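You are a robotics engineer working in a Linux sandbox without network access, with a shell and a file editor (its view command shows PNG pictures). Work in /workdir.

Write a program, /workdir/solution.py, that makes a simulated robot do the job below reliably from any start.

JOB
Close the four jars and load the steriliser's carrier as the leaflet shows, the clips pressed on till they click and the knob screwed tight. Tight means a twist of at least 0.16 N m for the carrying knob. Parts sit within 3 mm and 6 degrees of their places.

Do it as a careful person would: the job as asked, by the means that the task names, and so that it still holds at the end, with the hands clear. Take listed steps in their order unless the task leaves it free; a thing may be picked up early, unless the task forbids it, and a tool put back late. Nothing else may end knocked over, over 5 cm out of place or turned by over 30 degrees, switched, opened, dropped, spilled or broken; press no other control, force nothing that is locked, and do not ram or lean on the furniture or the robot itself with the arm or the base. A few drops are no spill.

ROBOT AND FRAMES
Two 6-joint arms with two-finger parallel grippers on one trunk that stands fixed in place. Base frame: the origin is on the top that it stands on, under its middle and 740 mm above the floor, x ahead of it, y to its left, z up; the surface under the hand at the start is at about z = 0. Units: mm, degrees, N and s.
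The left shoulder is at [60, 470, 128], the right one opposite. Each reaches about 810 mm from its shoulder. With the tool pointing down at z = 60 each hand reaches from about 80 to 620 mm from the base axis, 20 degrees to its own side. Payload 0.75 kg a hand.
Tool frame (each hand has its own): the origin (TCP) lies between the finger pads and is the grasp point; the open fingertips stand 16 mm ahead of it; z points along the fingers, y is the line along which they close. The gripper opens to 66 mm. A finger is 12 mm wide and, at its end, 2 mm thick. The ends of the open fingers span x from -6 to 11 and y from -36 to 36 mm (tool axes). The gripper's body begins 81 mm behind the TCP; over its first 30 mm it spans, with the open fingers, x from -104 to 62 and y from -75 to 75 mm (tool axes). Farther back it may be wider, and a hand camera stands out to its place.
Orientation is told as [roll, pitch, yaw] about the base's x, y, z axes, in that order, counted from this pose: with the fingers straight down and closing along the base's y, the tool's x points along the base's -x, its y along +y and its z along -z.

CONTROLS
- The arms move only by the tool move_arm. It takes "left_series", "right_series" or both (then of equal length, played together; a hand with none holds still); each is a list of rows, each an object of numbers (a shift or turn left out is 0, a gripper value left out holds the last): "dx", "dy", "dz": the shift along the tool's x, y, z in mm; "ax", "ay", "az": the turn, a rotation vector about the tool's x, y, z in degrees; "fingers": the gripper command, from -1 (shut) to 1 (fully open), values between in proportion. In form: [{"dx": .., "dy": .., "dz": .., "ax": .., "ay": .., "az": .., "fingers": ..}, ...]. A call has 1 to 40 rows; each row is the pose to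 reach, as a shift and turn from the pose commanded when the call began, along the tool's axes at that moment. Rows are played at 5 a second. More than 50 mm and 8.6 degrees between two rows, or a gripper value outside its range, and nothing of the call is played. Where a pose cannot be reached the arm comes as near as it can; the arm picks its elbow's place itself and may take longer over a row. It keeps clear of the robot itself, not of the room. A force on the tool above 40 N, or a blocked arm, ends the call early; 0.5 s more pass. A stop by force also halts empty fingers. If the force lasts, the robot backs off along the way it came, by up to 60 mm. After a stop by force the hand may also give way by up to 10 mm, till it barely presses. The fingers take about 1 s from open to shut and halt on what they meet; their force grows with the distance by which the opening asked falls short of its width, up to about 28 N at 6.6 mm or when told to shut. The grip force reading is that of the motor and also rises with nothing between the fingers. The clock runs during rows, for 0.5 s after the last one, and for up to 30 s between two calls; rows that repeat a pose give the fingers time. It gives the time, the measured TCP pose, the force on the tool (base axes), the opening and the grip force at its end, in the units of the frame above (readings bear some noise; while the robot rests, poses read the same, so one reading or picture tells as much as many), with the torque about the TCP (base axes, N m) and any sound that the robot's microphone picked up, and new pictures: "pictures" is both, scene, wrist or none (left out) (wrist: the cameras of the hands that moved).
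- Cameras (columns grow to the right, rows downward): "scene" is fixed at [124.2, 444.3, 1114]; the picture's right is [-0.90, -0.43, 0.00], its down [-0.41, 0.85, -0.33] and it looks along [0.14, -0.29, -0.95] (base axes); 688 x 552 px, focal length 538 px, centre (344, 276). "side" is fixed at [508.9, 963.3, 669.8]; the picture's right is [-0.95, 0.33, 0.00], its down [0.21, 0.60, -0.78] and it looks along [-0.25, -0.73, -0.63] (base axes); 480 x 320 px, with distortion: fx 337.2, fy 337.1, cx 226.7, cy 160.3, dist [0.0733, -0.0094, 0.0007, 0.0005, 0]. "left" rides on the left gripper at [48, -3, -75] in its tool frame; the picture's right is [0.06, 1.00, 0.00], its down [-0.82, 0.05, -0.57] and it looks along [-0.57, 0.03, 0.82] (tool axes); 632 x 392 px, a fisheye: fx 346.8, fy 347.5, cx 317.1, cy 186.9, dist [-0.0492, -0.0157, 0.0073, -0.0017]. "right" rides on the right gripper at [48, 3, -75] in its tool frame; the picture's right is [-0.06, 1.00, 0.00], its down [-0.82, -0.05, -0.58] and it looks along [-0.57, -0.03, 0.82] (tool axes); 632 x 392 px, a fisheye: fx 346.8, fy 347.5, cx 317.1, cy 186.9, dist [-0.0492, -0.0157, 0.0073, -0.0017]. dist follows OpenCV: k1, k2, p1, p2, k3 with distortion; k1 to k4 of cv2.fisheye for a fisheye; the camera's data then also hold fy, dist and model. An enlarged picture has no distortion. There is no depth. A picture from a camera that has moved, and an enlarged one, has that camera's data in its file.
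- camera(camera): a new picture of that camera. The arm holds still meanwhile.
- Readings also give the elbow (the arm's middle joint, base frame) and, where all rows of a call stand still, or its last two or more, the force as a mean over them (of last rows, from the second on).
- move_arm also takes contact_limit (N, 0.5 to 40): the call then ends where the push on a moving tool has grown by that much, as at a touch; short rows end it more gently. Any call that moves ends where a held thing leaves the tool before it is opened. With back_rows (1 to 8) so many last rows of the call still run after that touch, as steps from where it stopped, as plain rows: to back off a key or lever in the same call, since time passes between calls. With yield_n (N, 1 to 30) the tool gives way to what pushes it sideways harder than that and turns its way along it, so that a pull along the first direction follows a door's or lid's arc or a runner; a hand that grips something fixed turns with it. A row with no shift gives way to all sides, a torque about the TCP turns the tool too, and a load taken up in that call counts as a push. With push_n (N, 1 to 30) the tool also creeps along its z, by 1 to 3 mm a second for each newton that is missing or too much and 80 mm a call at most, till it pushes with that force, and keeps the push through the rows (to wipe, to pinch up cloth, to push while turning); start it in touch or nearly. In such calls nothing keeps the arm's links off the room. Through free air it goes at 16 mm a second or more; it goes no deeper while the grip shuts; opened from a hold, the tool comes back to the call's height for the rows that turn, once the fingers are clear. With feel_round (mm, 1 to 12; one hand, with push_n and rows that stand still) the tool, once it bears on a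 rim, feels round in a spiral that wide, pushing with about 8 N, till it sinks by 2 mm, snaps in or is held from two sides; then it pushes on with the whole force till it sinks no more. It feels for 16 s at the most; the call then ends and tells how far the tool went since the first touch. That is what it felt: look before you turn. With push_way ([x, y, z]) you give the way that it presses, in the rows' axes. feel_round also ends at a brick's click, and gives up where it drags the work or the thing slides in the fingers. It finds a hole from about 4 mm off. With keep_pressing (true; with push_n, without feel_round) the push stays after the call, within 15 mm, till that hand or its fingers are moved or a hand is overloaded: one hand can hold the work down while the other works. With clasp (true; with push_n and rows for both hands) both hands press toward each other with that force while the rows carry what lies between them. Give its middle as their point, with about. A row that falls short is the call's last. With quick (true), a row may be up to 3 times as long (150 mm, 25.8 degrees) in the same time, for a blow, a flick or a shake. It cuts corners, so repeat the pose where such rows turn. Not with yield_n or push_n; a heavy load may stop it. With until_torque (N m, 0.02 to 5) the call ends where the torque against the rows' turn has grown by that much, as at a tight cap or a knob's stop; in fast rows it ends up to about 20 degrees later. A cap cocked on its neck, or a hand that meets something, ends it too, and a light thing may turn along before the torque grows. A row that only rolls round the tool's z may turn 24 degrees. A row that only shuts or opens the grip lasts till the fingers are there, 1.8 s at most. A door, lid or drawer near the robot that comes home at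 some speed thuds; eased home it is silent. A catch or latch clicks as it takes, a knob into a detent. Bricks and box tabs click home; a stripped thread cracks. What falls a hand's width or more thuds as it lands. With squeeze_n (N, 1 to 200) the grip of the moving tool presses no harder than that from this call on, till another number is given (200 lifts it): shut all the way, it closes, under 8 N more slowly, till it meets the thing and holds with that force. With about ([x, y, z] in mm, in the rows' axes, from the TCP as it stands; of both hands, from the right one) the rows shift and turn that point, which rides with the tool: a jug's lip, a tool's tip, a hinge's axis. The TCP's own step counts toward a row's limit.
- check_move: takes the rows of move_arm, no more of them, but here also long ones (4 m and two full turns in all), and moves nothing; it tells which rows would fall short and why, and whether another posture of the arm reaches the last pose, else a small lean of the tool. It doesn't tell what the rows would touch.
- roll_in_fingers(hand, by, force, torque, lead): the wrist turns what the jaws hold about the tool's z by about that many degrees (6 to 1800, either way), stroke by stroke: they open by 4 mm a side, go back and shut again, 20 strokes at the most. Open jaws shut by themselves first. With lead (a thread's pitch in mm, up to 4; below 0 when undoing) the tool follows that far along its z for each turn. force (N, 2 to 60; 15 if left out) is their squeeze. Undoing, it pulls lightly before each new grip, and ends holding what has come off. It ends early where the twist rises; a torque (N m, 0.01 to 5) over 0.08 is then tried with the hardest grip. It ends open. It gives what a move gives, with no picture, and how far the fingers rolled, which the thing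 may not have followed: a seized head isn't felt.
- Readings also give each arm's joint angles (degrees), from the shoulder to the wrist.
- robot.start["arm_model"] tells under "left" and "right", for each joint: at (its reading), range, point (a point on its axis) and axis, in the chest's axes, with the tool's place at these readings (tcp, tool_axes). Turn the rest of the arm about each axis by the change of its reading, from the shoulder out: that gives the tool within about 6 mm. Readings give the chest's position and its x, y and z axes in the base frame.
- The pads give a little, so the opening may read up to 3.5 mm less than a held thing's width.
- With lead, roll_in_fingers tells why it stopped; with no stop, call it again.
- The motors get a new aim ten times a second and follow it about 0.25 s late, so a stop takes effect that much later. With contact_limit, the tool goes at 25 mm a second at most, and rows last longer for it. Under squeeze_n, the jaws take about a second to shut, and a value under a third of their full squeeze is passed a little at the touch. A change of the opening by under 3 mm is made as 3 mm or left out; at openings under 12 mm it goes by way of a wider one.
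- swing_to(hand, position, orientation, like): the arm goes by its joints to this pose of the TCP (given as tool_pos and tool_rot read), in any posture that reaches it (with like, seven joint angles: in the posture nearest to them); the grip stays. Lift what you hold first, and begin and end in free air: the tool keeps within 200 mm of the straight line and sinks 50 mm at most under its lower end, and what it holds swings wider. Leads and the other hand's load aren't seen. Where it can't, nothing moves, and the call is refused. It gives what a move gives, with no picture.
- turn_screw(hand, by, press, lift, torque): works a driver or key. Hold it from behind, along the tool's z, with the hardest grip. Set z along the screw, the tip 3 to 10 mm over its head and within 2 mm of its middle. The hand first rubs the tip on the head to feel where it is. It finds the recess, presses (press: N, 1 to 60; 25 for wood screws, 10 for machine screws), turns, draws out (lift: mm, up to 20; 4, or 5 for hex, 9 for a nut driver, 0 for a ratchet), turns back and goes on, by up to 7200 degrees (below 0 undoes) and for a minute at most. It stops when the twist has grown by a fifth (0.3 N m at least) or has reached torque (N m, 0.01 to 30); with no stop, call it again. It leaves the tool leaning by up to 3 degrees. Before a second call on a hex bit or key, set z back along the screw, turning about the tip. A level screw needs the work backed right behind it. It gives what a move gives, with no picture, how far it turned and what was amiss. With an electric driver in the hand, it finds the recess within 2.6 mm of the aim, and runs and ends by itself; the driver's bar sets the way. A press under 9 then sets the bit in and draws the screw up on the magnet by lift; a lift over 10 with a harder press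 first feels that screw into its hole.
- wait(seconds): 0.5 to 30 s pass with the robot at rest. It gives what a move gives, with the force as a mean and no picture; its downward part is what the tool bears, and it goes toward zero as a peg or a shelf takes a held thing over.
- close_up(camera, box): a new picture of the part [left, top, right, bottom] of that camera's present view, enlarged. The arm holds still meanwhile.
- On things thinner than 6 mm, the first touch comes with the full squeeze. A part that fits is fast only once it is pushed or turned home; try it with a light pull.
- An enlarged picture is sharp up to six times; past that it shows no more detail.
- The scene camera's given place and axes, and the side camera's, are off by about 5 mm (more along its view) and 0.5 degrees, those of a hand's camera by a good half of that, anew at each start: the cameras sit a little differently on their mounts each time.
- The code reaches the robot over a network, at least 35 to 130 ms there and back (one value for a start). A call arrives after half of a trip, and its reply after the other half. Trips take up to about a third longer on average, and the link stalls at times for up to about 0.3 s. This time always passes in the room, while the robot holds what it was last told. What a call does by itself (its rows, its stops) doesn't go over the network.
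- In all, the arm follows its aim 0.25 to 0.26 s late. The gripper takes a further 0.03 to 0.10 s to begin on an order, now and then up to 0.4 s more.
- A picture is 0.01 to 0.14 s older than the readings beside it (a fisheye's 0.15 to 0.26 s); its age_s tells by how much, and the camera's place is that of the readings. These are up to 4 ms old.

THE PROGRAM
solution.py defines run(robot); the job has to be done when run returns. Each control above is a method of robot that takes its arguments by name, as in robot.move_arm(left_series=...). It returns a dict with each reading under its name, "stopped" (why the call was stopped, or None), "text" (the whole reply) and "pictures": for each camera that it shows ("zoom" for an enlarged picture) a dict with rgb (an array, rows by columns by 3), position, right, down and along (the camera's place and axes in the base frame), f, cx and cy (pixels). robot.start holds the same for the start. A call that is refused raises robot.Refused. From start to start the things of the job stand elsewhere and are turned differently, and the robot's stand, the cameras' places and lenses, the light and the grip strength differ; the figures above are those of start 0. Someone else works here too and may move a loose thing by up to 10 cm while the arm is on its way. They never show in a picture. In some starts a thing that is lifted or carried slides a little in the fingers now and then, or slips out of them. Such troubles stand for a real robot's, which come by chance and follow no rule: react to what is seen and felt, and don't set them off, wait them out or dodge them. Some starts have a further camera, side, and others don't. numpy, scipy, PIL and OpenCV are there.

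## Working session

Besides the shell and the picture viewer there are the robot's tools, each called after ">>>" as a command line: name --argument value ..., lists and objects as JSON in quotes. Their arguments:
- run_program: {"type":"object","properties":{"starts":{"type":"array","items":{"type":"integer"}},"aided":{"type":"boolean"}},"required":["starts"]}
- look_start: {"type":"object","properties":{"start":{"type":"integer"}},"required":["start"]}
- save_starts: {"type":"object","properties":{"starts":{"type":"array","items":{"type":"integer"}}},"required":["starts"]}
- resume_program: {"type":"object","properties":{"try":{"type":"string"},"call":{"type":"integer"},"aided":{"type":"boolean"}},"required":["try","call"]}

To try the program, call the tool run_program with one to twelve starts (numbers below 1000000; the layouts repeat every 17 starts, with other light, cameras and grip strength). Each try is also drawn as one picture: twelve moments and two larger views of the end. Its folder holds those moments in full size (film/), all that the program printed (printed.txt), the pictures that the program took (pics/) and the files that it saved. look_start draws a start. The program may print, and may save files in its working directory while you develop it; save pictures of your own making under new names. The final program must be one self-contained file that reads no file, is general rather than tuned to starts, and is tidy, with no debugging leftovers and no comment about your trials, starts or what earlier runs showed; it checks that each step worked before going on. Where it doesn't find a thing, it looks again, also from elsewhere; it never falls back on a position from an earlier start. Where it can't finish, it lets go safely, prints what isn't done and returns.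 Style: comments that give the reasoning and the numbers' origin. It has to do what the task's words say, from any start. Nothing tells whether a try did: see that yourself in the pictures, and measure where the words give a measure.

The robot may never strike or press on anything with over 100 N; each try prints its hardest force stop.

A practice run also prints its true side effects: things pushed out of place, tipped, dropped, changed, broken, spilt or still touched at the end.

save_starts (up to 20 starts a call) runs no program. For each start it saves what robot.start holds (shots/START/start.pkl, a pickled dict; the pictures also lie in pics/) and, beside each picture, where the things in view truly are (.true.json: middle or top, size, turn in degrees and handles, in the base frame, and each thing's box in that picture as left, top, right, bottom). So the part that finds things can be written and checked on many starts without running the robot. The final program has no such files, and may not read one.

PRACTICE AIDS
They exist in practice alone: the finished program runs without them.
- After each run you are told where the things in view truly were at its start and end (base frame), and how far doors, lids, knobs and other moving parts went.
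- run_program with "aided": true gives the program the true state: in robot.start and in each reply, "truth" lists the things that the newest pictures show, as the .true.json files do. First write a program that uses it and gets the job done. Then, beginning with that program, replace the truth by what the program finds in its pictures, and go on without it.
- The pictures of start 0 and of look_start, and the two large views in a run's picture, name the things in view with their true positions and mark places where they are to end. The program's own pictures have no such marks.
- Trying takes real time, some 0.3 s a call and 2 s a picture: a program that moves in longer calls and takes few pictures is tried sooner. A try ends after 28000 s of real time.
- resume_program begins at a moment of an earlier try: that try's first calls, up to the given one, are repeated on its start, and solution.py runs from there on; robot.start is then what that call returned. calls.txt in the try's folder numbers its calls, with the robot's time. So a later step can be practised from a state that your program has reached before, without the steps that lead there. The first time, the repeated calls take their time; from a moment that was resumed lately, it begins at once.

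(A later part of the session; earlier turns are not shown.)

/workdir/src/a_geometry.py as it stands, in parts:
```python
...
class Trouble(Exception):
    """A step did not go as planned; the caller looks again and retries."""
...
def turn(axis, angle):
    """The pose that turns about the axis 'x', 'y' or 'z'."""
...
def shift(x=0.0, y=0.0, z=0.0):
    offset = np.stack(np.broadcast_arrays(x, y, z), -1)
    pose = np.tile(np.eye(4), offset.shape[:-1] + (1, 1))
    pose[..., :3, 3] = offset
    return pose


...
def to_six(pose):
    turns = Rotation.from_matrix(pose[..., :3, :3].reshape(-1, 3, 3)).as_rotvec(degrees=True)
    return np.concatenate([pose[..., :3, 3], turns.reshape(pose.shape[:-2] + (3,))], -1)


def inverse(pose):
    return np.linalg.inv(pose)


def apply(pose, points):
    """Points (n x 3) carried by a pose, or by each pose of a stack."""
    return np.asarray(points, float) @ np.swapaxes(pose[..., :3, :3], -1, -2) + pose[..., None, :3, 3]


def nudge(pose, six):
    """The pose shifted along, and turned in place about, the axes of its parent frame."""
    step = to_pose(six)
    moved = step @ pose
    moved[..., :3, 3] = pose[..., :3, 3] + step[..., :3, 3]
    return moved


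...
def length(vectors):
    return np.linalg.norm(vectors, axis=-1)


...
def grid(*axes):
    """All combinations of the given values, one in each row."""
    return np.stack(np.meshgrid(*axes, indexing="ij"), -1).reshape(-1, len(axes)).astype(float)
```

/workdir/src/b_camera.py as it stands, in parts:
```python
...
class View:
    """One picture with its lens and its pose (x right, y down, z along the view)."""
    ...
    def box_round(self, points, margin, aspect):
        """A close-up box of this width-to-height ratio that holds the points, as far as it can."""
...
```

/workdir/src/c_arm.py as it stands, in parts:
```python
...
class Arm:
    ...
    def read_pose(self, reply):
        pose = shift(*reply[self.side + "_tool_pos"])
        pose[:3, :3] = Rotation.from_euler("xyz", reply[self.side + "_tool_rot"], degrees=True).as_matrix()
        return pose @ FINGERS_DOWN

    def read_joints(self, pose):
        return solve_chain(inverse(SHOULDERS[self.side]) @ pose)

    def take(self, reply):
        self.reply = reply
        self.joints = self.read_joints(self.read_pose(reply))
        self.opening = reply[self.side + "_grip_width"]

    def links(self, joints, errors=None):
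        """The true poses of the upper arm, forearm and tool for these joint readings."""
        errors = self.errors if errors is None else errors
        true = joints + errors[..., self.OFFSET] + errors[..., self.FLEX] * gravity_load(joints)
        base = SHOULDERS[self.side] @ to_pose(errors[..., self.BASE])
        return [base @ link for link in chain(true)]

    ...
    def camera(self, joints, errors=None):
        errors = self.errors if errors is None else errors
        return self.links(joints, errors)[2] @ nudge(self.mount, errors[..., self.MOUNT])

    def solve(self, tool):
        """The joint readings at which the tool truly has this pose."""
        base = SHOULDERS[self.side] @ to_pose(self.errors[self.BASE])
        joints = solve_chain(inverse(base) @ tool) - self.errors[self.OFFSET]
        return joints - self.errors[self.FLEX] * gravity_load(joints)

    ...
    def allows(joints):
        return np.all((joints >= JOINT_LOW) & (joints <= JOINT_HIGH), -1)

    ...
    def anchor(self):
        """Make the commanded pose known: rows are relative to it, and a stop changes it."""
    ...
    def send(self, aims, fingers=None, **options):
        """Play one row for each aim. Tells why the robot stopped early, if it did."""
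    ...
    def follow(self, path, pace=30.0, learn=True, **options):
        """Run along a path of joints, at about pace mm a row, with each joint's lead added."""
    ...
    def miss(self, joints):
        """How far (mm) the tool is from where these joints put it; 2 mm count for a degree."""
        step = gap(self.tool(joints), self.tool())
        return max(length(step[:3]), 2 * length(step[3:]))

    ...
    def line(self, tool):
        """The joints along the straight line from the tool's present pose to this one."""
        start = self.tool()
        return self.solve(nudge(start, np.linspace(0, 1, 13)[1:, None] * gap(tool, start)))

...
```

```bash
cd /workdir; python3 - <<'E'
import pickle,glob
exec(''.join(open(f).read() for f in sorted(glob.glob('/workdir/src/[abc]_*.py'))))
np.set_printoptions(suppress=True,precision=2,linewidth=200)
class R: pass
log,Z,st=pickle.load(open('runs/006_start7/data.pkl','rb'))
r=R();r.start=st
for side in('left','right'):
    a=Arm(r,side);print(to_six(a.mount))
    M=np.array([np.r_[to_six(inverse(a.read_pose(l['r']))@View(l['r']['pictures'][side]).pose),a.read_joints(a.read_pose(l['r']))] for l in log if l['side']==side and l['r'].get('pictures')])
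    print(M[:9]);print(M.std(0))
E
```

```text
[ 46.64  -3.42 -75.54 -28.04 -26.48  83.61]
[[  48.71   -1.53  -75.07  -28.12  -26.42   83.66  -44.17   26.38   46.07   -4.07   90.23  121.43]
 [  48.06   -1.71  -75.12  -28.16  -26.43   83.63  -58.45   15.7    81.66   14.14   65.22   86.95]
 [  46.47   -2.26  -75.36  -28.09  -26.52   83.6   -77.1    16.95   74.58   26.5    93.07  -19.94]
 [  46.37   -3.69  -75.49  -28.04  -26.46   83.59  -60.15   16.33   60.19   -2.15   94.11  -50.66]
 [  47.11   -1.3   -75.14  -28.1   -26.44   83.62  -28.15   -0.52   97.73  -20.41   58.2   101.77]
 [  47.82   -1.63  -75.93  -28.06  -26.45   83.64  -41.58   34.56   30.83   -2.51  112.84   98.17]
 [  47.03   -4.03  -75.6   -28.05  -26.51   83.63  -63.76   19.98   65.23    5.99   87.97  -90.56]
 [  48.27   -4.15  -75.08  -28.08  -26.44   83.59  -66.71   34.13   41.93   14.15   80.58 -142.09]
 [  48.44   -1.81  -75.47  -28.08  -26.41   83.64  -32.12   29.23   47.1   -20.58   91.46  139.3 ]]
[ 0.81  1.05  0.3   0.04  0.04  0.03 12.45 14.58 22.47 12.02 15.39 86.65]
[ 47.75   2.22 -76.02 -26.82 -28.57  90.19]
[[  46.93    3.52  -76.02  -26.88  -28.45   90.23   59.41   34.6    43.62  -12.33   85.35 -132.29]
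 [  48.03    3.3   -75.81  -26.82  -28.51   90.16   60.75   13.66   76.13  -22.85   74.88  -62.48]
 [  48.38    2.23  -75.89  -26.91  -28.53   90.23   55.3    20.14   65.01   -4.08   89.53   20.06]
 [  48.1     3.6   -76.02  -26.95  -28.53   90.19   42.56   38.65   29.01    8.96   98.87  -87.78]
 [  48.07    2.99  -75.93  -26.86  -28.42   90.22   34.46   22.35   57.2    26.61  104.88  -19.94]
 [  48.35    2.78  -76.16  -26.89  -28.46   90.21   48.74   11.09   84.44   14.51   69.2   -17.6 ]
 [  48.43    2.76  -75.82  -26.93  -28.53   90.23   70.01   28.74   39.79  -26.23  109.16  -35.52]
 [  47.02    2.94  -76.19  -26.91  -28.56   90.2    43.7    21.36   60.28   11.8    73.18  157.66]
 [  48.28    2.43  -75.76  -26.85  -28.54   90.18   51.08   43.59   27.61    6.71  110.99   20.96]]
[ 0.58  0.41  0.17  0.03  0.04  0.03 11.93 12.81 21.07 16.18 16.37 72.64]
```

```bash
cd /workdir; cat > src/d_room.py <<'E'
# ---------------------------------------------------------------------------------------------
# Keeping clear of things
# ---------------------------------------------------------------------------------------------

def block(x, y, top, radius=0.0, half=(0.0, 0.0), yaw=0.0):
    """An obstacle that stands on the table: a rectangle widened by a radius, up to a height."""
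    return np.array([x, y, yaw, *half, radius, top], float)


# The trunk's pole and foot and the arms' feet, measured in the scene pictures.
ROBOT_BLOCKS = [block(0, 0, 1200, 25), block(0, 0, 60, 55)] + [
    part for y in (470, -470) for part in (block(60, y, 25, 105), block(60, y, 165, 65))]


def finger_outline(opening, levels):
    """For each level (tool z) the finger's span in x and its inner and outer y.

    Measured in close-ups that one hand took of the other: the fingers are wedges whose inner
    faces part by 4 degrees toward the hand.
    """
    half = opening / 2 + 0.4
    return (np.interp(levels, [-58, -40, 16], [-26, -18.7, -1.7]),
            np.interp(levels, [-58, -20, 16], [29, 16, 8.2]),
            half + np.interp(levels, [-80, 16], [7, 0]),
            half + np.interp(levels, [-60, -20, 16], [28, 15.2, 1.85]))


def hand_balls(opening):
    """Balls (x, y, z, radius) in the tool frame that cover the hand, margin included.

    The margin grows from the fingertips, which the hand camera guides, to the hand's body.
    """
    levels = np.array([16, 9, 0, -10, -22, -34, -46, -58, -70])
    balls = [grid(np.linspace(left, right, 3 if z > -5 else 5), [-outer, -inner, inner, outer], z,
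                  np.interp(z, [-58, 16], [3.5, 0.8]))
             for z, left, right, inner, outer in zip(levels, *finger_outline(opening, levels))]
    balls += [grid([-18, 0, 18], np.linspace(-66, 66, 9), [-92], [15]),        # the fingers' rail
              grid([34, 50], [0], [-85], [17]),                                # the camera
              grid([-101, -88, -72], [-11, 11], [-110, -132], [18]),           # the box opposite it
              grid([0], [0], [-135, -165, -200], [48])]                        # motor and wrist
    return np.vstack(balls)


def carried(pose, balls):
    """Balls taken along by a pose, or by each pose of a stack."""
    centres = apply(pose, balls[:, :3])
    return np.concatenate([centres, np.broadcast_to(balls[:, 3:], centres.shape[:-1] + (1,))], -1)


def clearance(balls, blocks, enough=40.0):
    """The least gap between each set of balls and the blocks or the table, up to enough."""
    x, y, z, radius = np.moveaxis(balls, -1, 0)
    gaps = np.minimum(z - radius, enough)
    for bx, by, yaw, half_x, half_y, rounding, top in blocks:
        span = np.hypot(half_x, half_y) + rounding + enough
        near = (z - radius < top + enough) & (np.maximum(np.abs(x - bx), np.abs(y - by)) < span + radius)
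        if near.any():
            dx, dy = x[near] - bx, y[near] - by
            cos, sin = np.cos(np.radians(yaw)), np.sin(np.radians(yaw))
            u, v = np.abs(cos * dx + sin * dy) - half_x, np.abs(cos * dy - sin * dx) - half_y
            beside = np.hypot(np.maximum(u, 0), np.maximum(v, 0)) + np.minimum(np.maximum(u, v), 0) - rounding
            above = z[near] - top
            outside = np.hypot(np.maximum(beside, 0), np.maximum(above, 0))
            distance = outside + np.minimum(np.maximum(beside, above), 0)
            gaps[near] = np.minimum(gaps[near], distance - radius[near])
    return gaps.min(-1)


def arm_clearance(arm, joints, balls, blocks, enough=40.0):
    """The clearance of the forearm, and of balls that ride with the tool, at each posture."""
    _, fore, tool = arm.links(joints)
    forearm = grid(np.linspace(0, 270, 10), [0], [0], [38])
    return clearance(np.concatenate([carried(tool, balls), carried(fore, forearm)], -2), blocks, enough)


def between(*postures):
    """A path through these postures, in steps of 2 degrees of the arm or 6 of the wrist."""
    legs = [np.linspace(a, b, int(np.max(np.abs(b - a) / [2, 2, 2, 6, 6, 6])) + 2)[1:]
            for a, b in zip(postures, postures[1:])]
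    return np.vstack(legs)


def raised(arm, joints, balls, height, reach):
    """The posture lifted until its lowest ball is at this height, and drawn in to this reach."""
    tool = arm.tool(joints)
    rise = max(0.0, height - np.min(apply(tool, balls[:, :3])[:, 2] - balls[:, 3]))
    wrist = tool[:3, 3] - HAND_LENGTH * tool[:3, 2] + [0, 0, rise] - SHOULDERS[arm.side][:3, 3]
    room = min(reach, np.sqrt(max(595.0 ** 2 - wrist[2] ** 2, 1.0)))    # 595 mm: the elbow's limit
    pull = wrist[:2] * (min(1.0, room / length(wrist[:2])) - 1)
    lifted = arm.solve(nudge(tool, [*pull, rise, 0, 0, 0]))
    if np.abs(lifted - joints)[[3, 5]].max() > 60:
        lifted[3:] = joints[3:]     # keeping the tool's attitude would flip the wrist
    return np.clip(lifted, JOINT_LOW, JOINT_HIGH)


def route(arm, goal, balls, blocks, start=None):
    """A path to the goal posture: straight if that is free, else up, across and down."""
    start = arm.joints if start is None else start
    ends = arm_clearance(arm, np.array([start, goal]), balls, blocks)
    best, best_spare = None, -np.inf
    for height, reach in [(0, 600), (110, 600), (175, 600), (225, 600), (270, 600), (240, 400), (300, 280)]:
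        path = between(start, *(raised(arm, q, balls, height, reach) for q in (start, goal)), goal)
        # On the way the arm trails its path by a centimetre or two, so it needs 28 mm; close to
        # its ends it only has to gain on the room that it has there.
        tips = arm.tool(np.vstack([start, path]))[:, :3, 3]
        way = np.cumsum(length(np.diff(tips, axis=0)))
        need = np.minimum(28, np.minimum(ends[0] + 0.15 * way, ends[1] + 0.15 * (way[-1] - way)) - 1)
        gaps = arm_clearance(arm, path, balls, blocks)
        spare = np.min(gaps - need)
        if spare >= 0:
            return path
        if spare > best_spare and np.all(gaps >= np.minimum(need / 3, need)):
            best, best_spare = path, spare
    if best is None:
        raise Trouble(f"no free way for the {arm.side} arm")
    return best


E
cat > dev/e4.py <<'E'
import pickle,time
def run(robot):
    out=open('out.txt','w');D=dict(start=robot.start,cal=[],tiles=[],mv=[])
    np.set_printoptions(suppress=True,precision=2,linewidth=200)
    def P(*a): print(*a,file=out,flush=True)
    T=robot.start['truth'];C=np.array(T[0]['centre']);C[2]=30
    arms=[Arm(robot,s) for s in('left','right')]
    blocks=ROBOT_BLOCKS+[block(400,0,150,0,(200,800)),block(760,0,330,0,(150,800)),block(400,-250,190,0,(200,250))]
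    balls=hand_balls(66)
    park={a.side:np.array([125*np.sign(SHOULDERS[a.side][1,3]),-35,112,0,103,0.]) for a in arms}
    def topark(a):
        up=raised(a,a.joints,balls,260,600);f=park[a.side].copy();f[0]=a.joints[0]
        a.go(between(a.joints,up,f,park[a.side]))
    for a in arms: topark(a);P(a.joints)
    r=robot.camera(camera='scene');D['scene']=r['pictures']['scene'];D['truth']=r.get('truth');P(r.keys())
    for i in range(3):
        for j in range(3):
            r=robot.close_up(camera='scene',box=[229*i,184*j,229*i+230,184*j+184]);D['tiles'].append(r['pictures']['zoom'])
    P(r.keys())
    for a in arms:
        g=grid(np.arange(0,360,30),[10,25,40],np.arange(0,360,45),[260,330])
        cams=shift(*C)@turn('z',g[:,0])@turn('y',g[:,1])@turn('z',g[:,2])@shift(0,0,g[:,3])@turn('x',180)@turn('x',-11)
        q=a.solve(cams@inverse(a.mount));ok=a.allows(q)&(np.abs(q[:,3])<70)&(q[:,4]>25)&(q[:,2]>30);q=q[ok]
        q=q[arm_clearance(a,q,balls,blocks)>25];P(a.side,len(q))
        sig=np.r_[1,1,1,4,4,4,0,.05,.15,.1,.1,0,5,5,4,.3,.3,.3,3,3,3,.4,.4,.4]
        def seen(e): return inverse(a.camera(q,e))@shift(*C)
        s0=seen(np.zeros(24));J=np.stack([to_six(inverse(s0)@seen(np.eye(24)[k]*sig[k]*.01))*100 for k in range(24)],-1)/np.array([.4,.4,.6,.2,.2,.1])[:,None]
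        I=np.swapaxes(J,1,2)@J;H=np.eye(24);ch=[]
        for k in range(9):
            i=np.argmax(np.linalg.slogdet(H+I)[1]);H=H+I[i];ch.append(q[i])
        ch.sort(key=lambda q:q[5])
        f=park[a.side].copy();f[0]=ch[0][0];a.go(between(a.joints,f))
        for k,qq in enumerate(ch):
            path=route(a,qq,balls,blocks)
            for it in range(3):
                a.follow(path);path=path[-1:];P(k,it,a.joints-qq,round(a.miss(qq),2),a.reply['stopped'])
                if a.miss(qq)<.3: break
            v=a.lens.at(a.camera(a.joints));pts=C+grid([-110,110],[-110,110],[0])*[.8,.8,1];pts=np.vstack([pts,C+[0,0,117]])
            box=v.box_round(pts,30,1.0)
            r=robot.close_up(camera=a.side,box=box)
            D['cal'].append(dict(side=a.side,q=a.joints.copy(),pic=r['pictures']['zoom'],box=box,r={k:v for k,v in r.items() if k!='pictures'}))
            if k==4:
                r=robot.close_up(camera=a.side,box=[100,0,534,392]);D[a.side+'_fing']=dict(pic=r['pictures']['zoom'],q=a.joints.copy(),w=a.opening)
                # a vertical descent and small corrections
                for d in ([0,0,25],[0,0,-25],[1,0,0],[0,1,0],[0,0,1],[-.5,-.5,0]):
                    p=a.line(nudge(a.tool(),d+[0,0,0]))
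                    if not a.allows(p).all(): continue
                    a.follow(p,pace=8);P('  d',d,gap(a.tool(),a.tool(p[-1])))
        P(a.lead.weights)
        topark(a)
    pickle.dump(D,open('data.pkl','wb'))
E
cat src/[a-d]_*.py dev/e4.py > solution.py
```

```text
(no output)
```

>>> run_program --starts '[0]' --aided true

```text
start 0: the program ran to its end; ended at 203 s after 117 calls; force stops 0; side effects: none; picture: runs/007_start0/film.png
truly, at the start (base frame, mm): jar carrier middle [374.0, 45.0, 74.0], turned -92.0 degrees; cherry jar middle [193.0, 301.0, 41.0], turned -99.0 degrees; rubber seal middle [223.0, -137.0, 18.0], turned 178.0 degrees; glass lid middle [552.0, 182.0, 9.0], turned 3.0 degrees; bean jar middle [488.0, 333.0, 41.0], turned 152.0 degrees; rubber seal middle [220.0, -221.0, 18.0], turned 178.0 degrees; glass lid middle [178.0, 41.0, 9.0], turned 155.0 degrees; mirabelle jar middle [474.0, 588.0, 41.0], turned 169.0 degrees; rubber seal middle [217.0, -305.0, 18.0], turned 178.0 degrees; glass lid middle [425.0, 451.0, 9.0], turned 24.0 degrees; damson jar middle [554.0, 74.0, 41.0], turned 128.0 degrees; rubber seal middle [214.0, -389.0, 18.0], turned 178.0 degrees; glass lid middle [209.0, 419.0, 9.0], turned 134.0 degrees; preserving thermometer middle [573.0, -157.0, 98.0], turned -92.0 degrees; spring clip middle [649.0, -237.0, 7.0], turned 86.0 degrees; spring clip middle [551.0, -19.0, 7.0], turned -44.0 degrees
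truly, at the end (base frame, mm): jar carrier middle [374.0, 45.0, 74.0], turned -92.0 degrees; cherry jar middle [193.0, 301.0, 41.0], turned -99.0 degrees; rubber seal middle [223.0, -137.0, 18.0], turned 178.0 degrees; glass lid middle [552.0, 182.0, 9.0], turned 3.0 degrees; bean jar middle [488.0, 333.0, 41.0], turned 152.0 degrees; rubber seal middle [220.0, -221.0, 18.0], turned 178.0 degrees; glass lid middle [178.0, 41.0, 9.0], turned 155.0 degrees; mirabelle jar middle [474.0, 588.0, 41.0], turned 169.0 degrees; rubber seal middle [217.0, -305.0, 18.0], turned 178.0 degrees; glass lid middle [425.0, 451.0, 9.0], turned 24.0 degrees; damson jar middle [554.0, 74.0, 41.0], turned 128.0 degrees; rubber seal middle [214.0, -389.0, 18.0], turned 178.0 degrees; glass lid middle [209.0, 419.0, 9.0], turned 134.0 degrees; preserving thermometer middle [573.0, -157.0, 98.0], turned -92.0 degrees; spring clip middle [649.0, -237.0, 7.0], turned 86.0 degrees; spring clip middle [551.0, -19.0, 7.0], turned -44.0 degrees
```

```bash
cd /workdir; cat runs/007_start0/out.txt; cat runs/007_start0/printed.txt
```

```text
[124.92 -34.86 112.72   0.1  103.04  -0.06]
[-124.8   -34.75  112.4    -0.    103.05   -0.1 ]
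dict_keys(['stopped', 'text', 'taken', 'truth', 'pictures'])
dict_keys(['stopped', 'text', '2.99 times; it has an f, cx and cy of its own', 'truth', 'pictures'])
left 108
0 0 [-0.2  -0.04  0.    0.66  0.47  0.04] 2.78 None
0 1 [ 0.22 -0.02 -0.07 -0.29 -0.06 -0.21] 2.0 None
0 2 [ 0.02 -0.09 -0.03 -0.03 -0.21 -0.14] 1.31 None
1 0 [ 0.15 -0.16  0.44 -0.29 -0.08  0.13] 1.21 None
1 1 [-0.05 -0.03  0.07  0.39 -0.03 -0.01] 1.04 None
1 2 [-0.07  0.04 -0.08  0.04  0.    0.02] 0.52 None
2 0 [-0.25  0.57 -1.31  0.2   0.2  -0.48] 7.75 None
2 1 [ 0.19  0.04  0.03 -0.87 -0.26  0.74] 0.82 None
2 2 [ 0.03 -0.    0.   -0.26 -0.14  0.03] 0.56 None
3 0 [-0.11 -0.26  0.53  0.4  -0.28 -0.29] 2.33 None
3 1 [-0.09  0.16  0.28  0.37  0.3  -0.15] 3.66 None
3 2 [-0.06 -0.24 -0.21  0.04  0.19  0.06] 2.74 None
4 0 [ 0.18 -0.19  0.25 -0.15 -0.15 -0.18] 0.94 None
4 1 [ 0.07 -0.1   0.06 -0.07  0.04  0.26] 0.74 None
4 2 [ 0.07 -0.07  0.04 -0.07  0.03  0.26] 0.58 None
  d [0, 0, 25] [ 2.2  -0.8  -1.7   0.04 -0.22  0.23]
  d [0, 0, -25] [-1.2  -0.3   1.8   0.08  0.06 -0.2 ]
  d [1, 0, 0] [-0.8  0.   0.   0.   0.  -0. ]
  d [0, 1, 0] [ 0.4   0.1  -0.6   0.02  0.14  0.09]
  d [0, 0, 1] [-0.5  0.2 -0.6 -0.   0.  -0.1]
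  d [-0.5, -0.5, 0] [-0.2  0.4  0.9  0.   0.   0.1]
5 0 [-0.03  0.29 -0.38 -0.04  0.02  0.12] 1.84 None
5 1 [ 0.04 -0.15  0.58  0.47 -0.11 -0.21] 2.13 None
5 2 [ 0.04 -0.13 -0.29 -0.07  0.17  0.5 ] 2.32 None
6 0 [-0.11  0.02 -0.15 -0.04 -0.13 -0.35] 1.66 None
6 1 [-0.12  0.04  0.35  0.15 -0.05 -0.34] 1.91 None
6 2 [ 0.03  0.09 -0.14 -0.24  0.52  0.2 ] 1.44 None
7 0 [-0.13  0.04  0.37  0.35 -0.4  -0.56] 1.74 None
7 1 [ 0.19 -0.36  0.11 -0.17  0.11  0.32] 3.04 None
7 2 [-0.05 -0.35  0.17 -0.19 -0.32  0.23] 1.99 None
8 0 [ 0.42  0.32 -0.37 -0.69  0.28  1.39] 2.26 None
8 1 [ 0.11  0.16 -0.19 -0.25  0.15  0.2 ] 0.8 None
8 2 [-0.03  0.1  -0.06 -0.28 -0.09  0.21] 0.87 None
[[ 0.    0.06  0.   -0.37]
 [-0.05  0.01  0.09 -0.57]
 [-0.01  0.17  0.07 -0.53]
 [-0.37 -0.08  0.23  0.63]
 [-0.16 -0.01  0.15 -0.03]
 [ 0.    0.03  0.   -1.14]]
right 33
0 0 [-0.27 -0.49  0.86 -0.    0.07  0.21] 3.89 None
0 1 [ 0.16  0.61 -1.03 -0.15  0.47  0.17] 1.87 None
0 2 [ 0.17  0.61 -1.03 -0.15  0.43 -0.14] 2.07 None
1 0 [-0.4   0.23  0.44  0.61 -0.37 -0.68] 5.6 None
1 1 [ 0.1  -0.12  0.31 -0.07 -0.28  0.15] 1.3 None
1 2 [ 0.2  -0.16  0.23  0.05 -0.08  0.13] 2.0 None
2 0 [ 0.05 -0.41 -0.09 -0.19  0.12  0.19] 4.82 None
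2 1 [ 0.04  0.12  0.08  0.43 -0.12 -0.12] 3.02 None
2 2 [ 0.05  0.1   0.06  0.15 -0.08  0.28] 1.9 None
3 0 [ 0.05 -0.12  0.27 -0.22 -0.19  0.01] 0.52 None
3 1 [-0.    0.04 -0.05  0.02  0.17 -0.14] 0.49 None
3 2 [-0.01 -0.09  0.94  0.02 -0.47  0.17] 3.74 None
4 0 [-0.04 -0.54  0.49 -0.27 -0.07 -1.01] 2.44 None
4 1 [-0.03 -0.03  0.46 -0.28 -0.2  -0.05] 2.93 None
4 2 [ 0.02  0.12 -0.18 -0.05 -0.23 -0.14] 1.3 None
  d [0, 0, 25] [ 0.6   0.6  -1.6   0.08  0.06  0.2 ]
  d [0, 0, -25] [ 0.7   0.4   1.   -0.11  0.32 -0.32]
  d [1, 0, 0] [-0.7   0.1   0.5   0.03 -0.22  0.17]
  d [0, 1, 0] [ 0.1   0.   -1.   -0.2  -0.06  0.08]
  d [0, 0, 1] [ 0.7   0.9  -0.9   0.04 -0.05  0.12]
  d [-0.5, -0.5, 0] [ 0.2   0.6  -1.6  -0.08  0.11 -0.05]
5 0 [ 0.05 -0.35  0.58 -0.07 -0.28 -0.15] 0.77 None
5 1 [-0.03 -0.02 -0.26 -0.12  0.22  0.18] 1.28 None
5 2 [-0.07 -0.03 -0.06  0.16 -0.    0.05] 1.05 None
6 0 [-0.02  0.39 -1.13 -0.08  0.85  0.24] 2.27 None
6 1 [ 0.01 -0.11  0.21  0.38 -0.09  0.1 ] 1.46 None
6 2 [ 0.01  0.23 -0.38 -0.14  0.19  0.06] 0.69 None
7 0 [ 0.07 -0.12  0.05 -0.5  -0.05  0.07] 1.0 None
7 1 [-0.11 -0.14  0.05  0.22 -0.26  0.16] 1.61 None
7 2 [ 0.06 -0.1  -0.01  0.01  0.03  0.11] 1.13 None
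8 0 [-0.11 -0.45  0.57 -0.08 -0.34 -0.29] 2.11 None
8 1 [-0.05  0.02  0.48  0.2  -0.22  0.03] 2.86 None
8 2 [-0.04 -0.04  0.11  0.23 -0.04 -0.11] 0.35 None
[[ 0.    0.19  0.    0.04]
 [-0.08  0.42  0.04 -0.03]
 [-0.18 -0.76  0.2   0.18]
 [-0.38  0.19  0.04  0.03]
 [-0.24  0.11  0.1   0.17]
 [ 0.    0.03  0.    0.03]]
```

```bash
cd /workdir; ls runs/007_start0/pics | head -20; cat runs/007_start0/pics/$(ls runs/007_start0/pics | grep json | sed -n 12p); df -h . | tail -1; du -sh runs/007_start0; head -30 runs/007_start0/calls.txt
```

```text
000_left.json
000_left.png
000_right.json
000_right.png
000_scene.json
000_scene.png
000_side.json
000_side.png
011_scene.json
011_scene.png
012_zoom.json
012_zoom.png
013_zoom.json
013_zoom.png
014_zoom.json
014_zoom.png
015_zoom.json
015_zoom.png
016_zoom.json
016_zoom.png
{"position": [124.2, 444.3, 1114.0], "right": [-0.9017, -0.4323, 0.0], "down": [-0.4088, 0.8527, -0.3253], "along": [0.1406, -0.2933, -0.9456], "f": 1610.2, "cx": -341.0, "cy": 825.6, "age_s": 0.101}/dev/vda        252G  1.7G   80G   3% /
59M	runs/007_start0
1 0.8 s swing_to
2 5.8 s move_arm
3 10.6 s move_arm
4 11.3 s swing_to
5 15.3 s move_arm
6 19.3 s move_arm
7 23.0 s move_arm
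8 23.1 s camera
9 23.2 s close_up
10 23.3 s close_up
11 23.4 s close_up
12 23.4 s close_up
13 23.5 s close_up
14 23.6 s close_up
15 23.7 s close_up
16 23.8 s close_up
17 23.8 s close_up
18 27.6 s move_arm
19 31.4 s move_arm
20 36.0 s move_arm
21 40.4 s move_arm
22 41.3 s move_arm
23 42.3 s move_arm
24 42.4 s close_up
25 46.6 s move_arm
26 47.5 s move_arm
27 48.5 s move_arm
28 48.6 s close_up
29 52.4 s move_arm
30 53.3 s move_arm
```

```bash
cd /workdir; cat > dev/rec.py <<'E'


# ---- development harness (not part of the solution)
import pickle as _pk, time as _tm, traceback as _tb
np.set_printoptions(suppress=True,precision=2,linewidth=220)
def _strip(r):
    if not isinstance(r,dict): return r
    r=dict(r)
    if r.get('pictures'): r['pictures']={k:{a:b for a,b in v.items() if a!='rgb'} for k,v in r['pictures'].items()}
    return r
class _Rec:
    def __init__(s,robot):
        s._r=robot;s.start=robot.start;s.Refused=robot.Refused;s.calls=[];s.truth=robot.start.get('truth')
    def __getattr__(s,name):
        f=getattr(s._r,name)
        def g(**k):
            try: r=f(**k)
            except s.Refused as e:
                s.calls.append((name,k,('refused',str(e))));log('REFUSED',name,str(e)[:300]);raise
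            s.calls.append((name,k,_strip(r)))
            if r.get('truth'): s.truth=r['truth']
            return r
        return g
_out=None;_rec=None;_t0=_tm.time();SAVE={}
def log(*a):
    global _out
    if _out is None: _out=open('out.txt','w')
    print(f'[{len(_rec.calls) if _rec else 0}]',*a,file=_out,flush=True)
_run=run
def run(robot):
    global _rec
    _rec=_Rec(robot)
    try: _run(_rec)
    except Exception:
        log(_tb.format_exc());print(_tb.format_exc()[-400:])
    finally:
        log('real time',round(_tm.time()-_t0),'cpu',round(_tm.process_time()))
        _pk.dump((_strip(robot.start),_rec.calls,SAVE),open('rec.pkl','wb'))
E
cat > dev/e5.py <<'E'
def run(robot):
    for side in('right','left'):
        a=Arm(robot,side);s=1 if side=='right' else -1
        q0=np.array([s*20,8,68,10,90,20.])
        a.anchor();log(a.reply['text'].split('\n')[-3:])
        def go(q,n=1):
            a.send(np.tile(q,(n,1)));return a.joints-q
        a.follow(between(a.joints,raised(a,a.joints,hand_balls(66),260,600),q0));go(q0)
        for js in ([0],[1],[2],[3,4,5]) if side=='right' else ([1,2],):
            e=np.zeros(6);e[js]=1;log('joints',js)
            for d in [3,2.5,2,1.6,1.2,.9,.6,.4,.2,.1,0,-.1,-.2,.2,.6,1,1.3,1.6,1.8,1.9,2,2.1,0]:
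                go(q0+e*d);log(d,a.joints-q0,np.array(a.reply[side+'_joint angles'])[[0,1,3,4,5,6]]*MIRROR[side]-q0,a.reply[side+'_wrist_force'])
            a.take(robot.wait(seconds=2));log('wait',a.joints-q0)
        for k in range(3):
            for sg in(1,-1):
                amp=np.array([.5,1.5,1.2,.8,.8,.8])*sg
                a.send(np.array([q0+amp*f for f in ([1,-.8,.6,-.45,.3,-.15,0],[1,1,-.8,-.8,.6,.6,-.45,-.45,.3,.3,-.15,-.15,0],[1,-.9,.8,-.7,.6,-.5,.4,-.3,.2,-.1,0])[k]]));log('dither',k,a.joints-q0)
        a.follow(between(a.joints,np.array([-s*30,-20,100,0,100,0.])))
E
cat src/[a-d]_*.py dev/e5.py dev/rec.py > solution.py
```

```text
(no output)
```

>>> run_program --starts '[11]'

```text
start 11: the program ran to its end; ended at 150 s after 140 calls; force stops 0; side effects: none; picture: runs/008_start11/film.png
truly, at the start (base frame, mm): jar carrier middle [390.0, -50.0, 74.0], turned -90.0 degrees; cherry jar middle [284.0, 204.0, 41.0], turned 57.0 degrees; rubber seal middle [195.0, -242.0, 18.0], turned -169.0 degrees; glass lid middle [187.0, -109.0, 9.0], turned 163.0 degrees; bean jar middle [325.0, 102.0, 41.0], turned -92.0 degrees; rubber seal middle [211.0, -325.0, 18.0], turned -169.0 degrees; glass lid middle [351.0, 435.0, 9.0], turned -137.0 degrees; mirabelle jar middle [207.0, 348.0, 41.0], turned -136.0 degrees; rubber seal middle [227.0, -407.0, 18.0], turned -169.0 degrees; glass lid middle [428.0, 152.0, 9.0], turned -131.0 degrees; damson jar middle [446.0, 255.0, 41.0], turned 152.0 degrees; rubber seal middle [243.0, -490.0, 18.0], turned -169.0 degrees; glass lid middle [159.0, 46.0, 9.0], turned 54.0 degrees; preserving thermometer middle [581.0, -211.0, 98.0], turned -120.0 degrees; spring clip middle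 [627.0, -89.0, 7.0], turned 13.0 degrees; spring clip middle [615.0, -319.0, 7.0], turned -162.0 degrees
truly, at the end (base frame, mm): jar carrier middle [390.0, -50.0, 74.0], turned -90.0 degrees; cherry jar middle [284.0, 204.0, 41.0], turned 57.0 degrees; rubber seal middle [195.0, -242.0, 18.0], turned -169.0 degrees; glass lid middle [187.0, -109.0, 9.0], turned 163.0 degrees; bean jar middle [325.0, 102.0, 41.0], turned -92.0 degrees; rubber seal middle [211.0, -325.0, 18.0], turned -169.0 degrees; glass lid middle [351.0, 435.0, 9.0], turned -137.0 degrees; mirabelle jar middle [207.0, 348.0, 41.0], turned -136.0 degrees; rubber seal middle [227.0, -407.0, 18.0], turned -169.0 degrees; glass lid middle [428.0, 152.0, 9.0], turned -131.0 degrees; damson jar middle [446.0, 255.0, 41.0], turned 152.0 degrees; rubber seal middle [243.0, -490.0, 18.0], turned -169.0 degrees; glass lid middle [159.0, 46.0, 9.0], turned 54.0 degrees; preserving thermometer middle [581.0, -211.0, 98.0], turned -120.0 degrees; spring clip middle [627.0, -89.0, 7.0], turned 13.0 degrees; spring clip middle [615.0, -319.0, 7.0], turned -162.0 degrees
```

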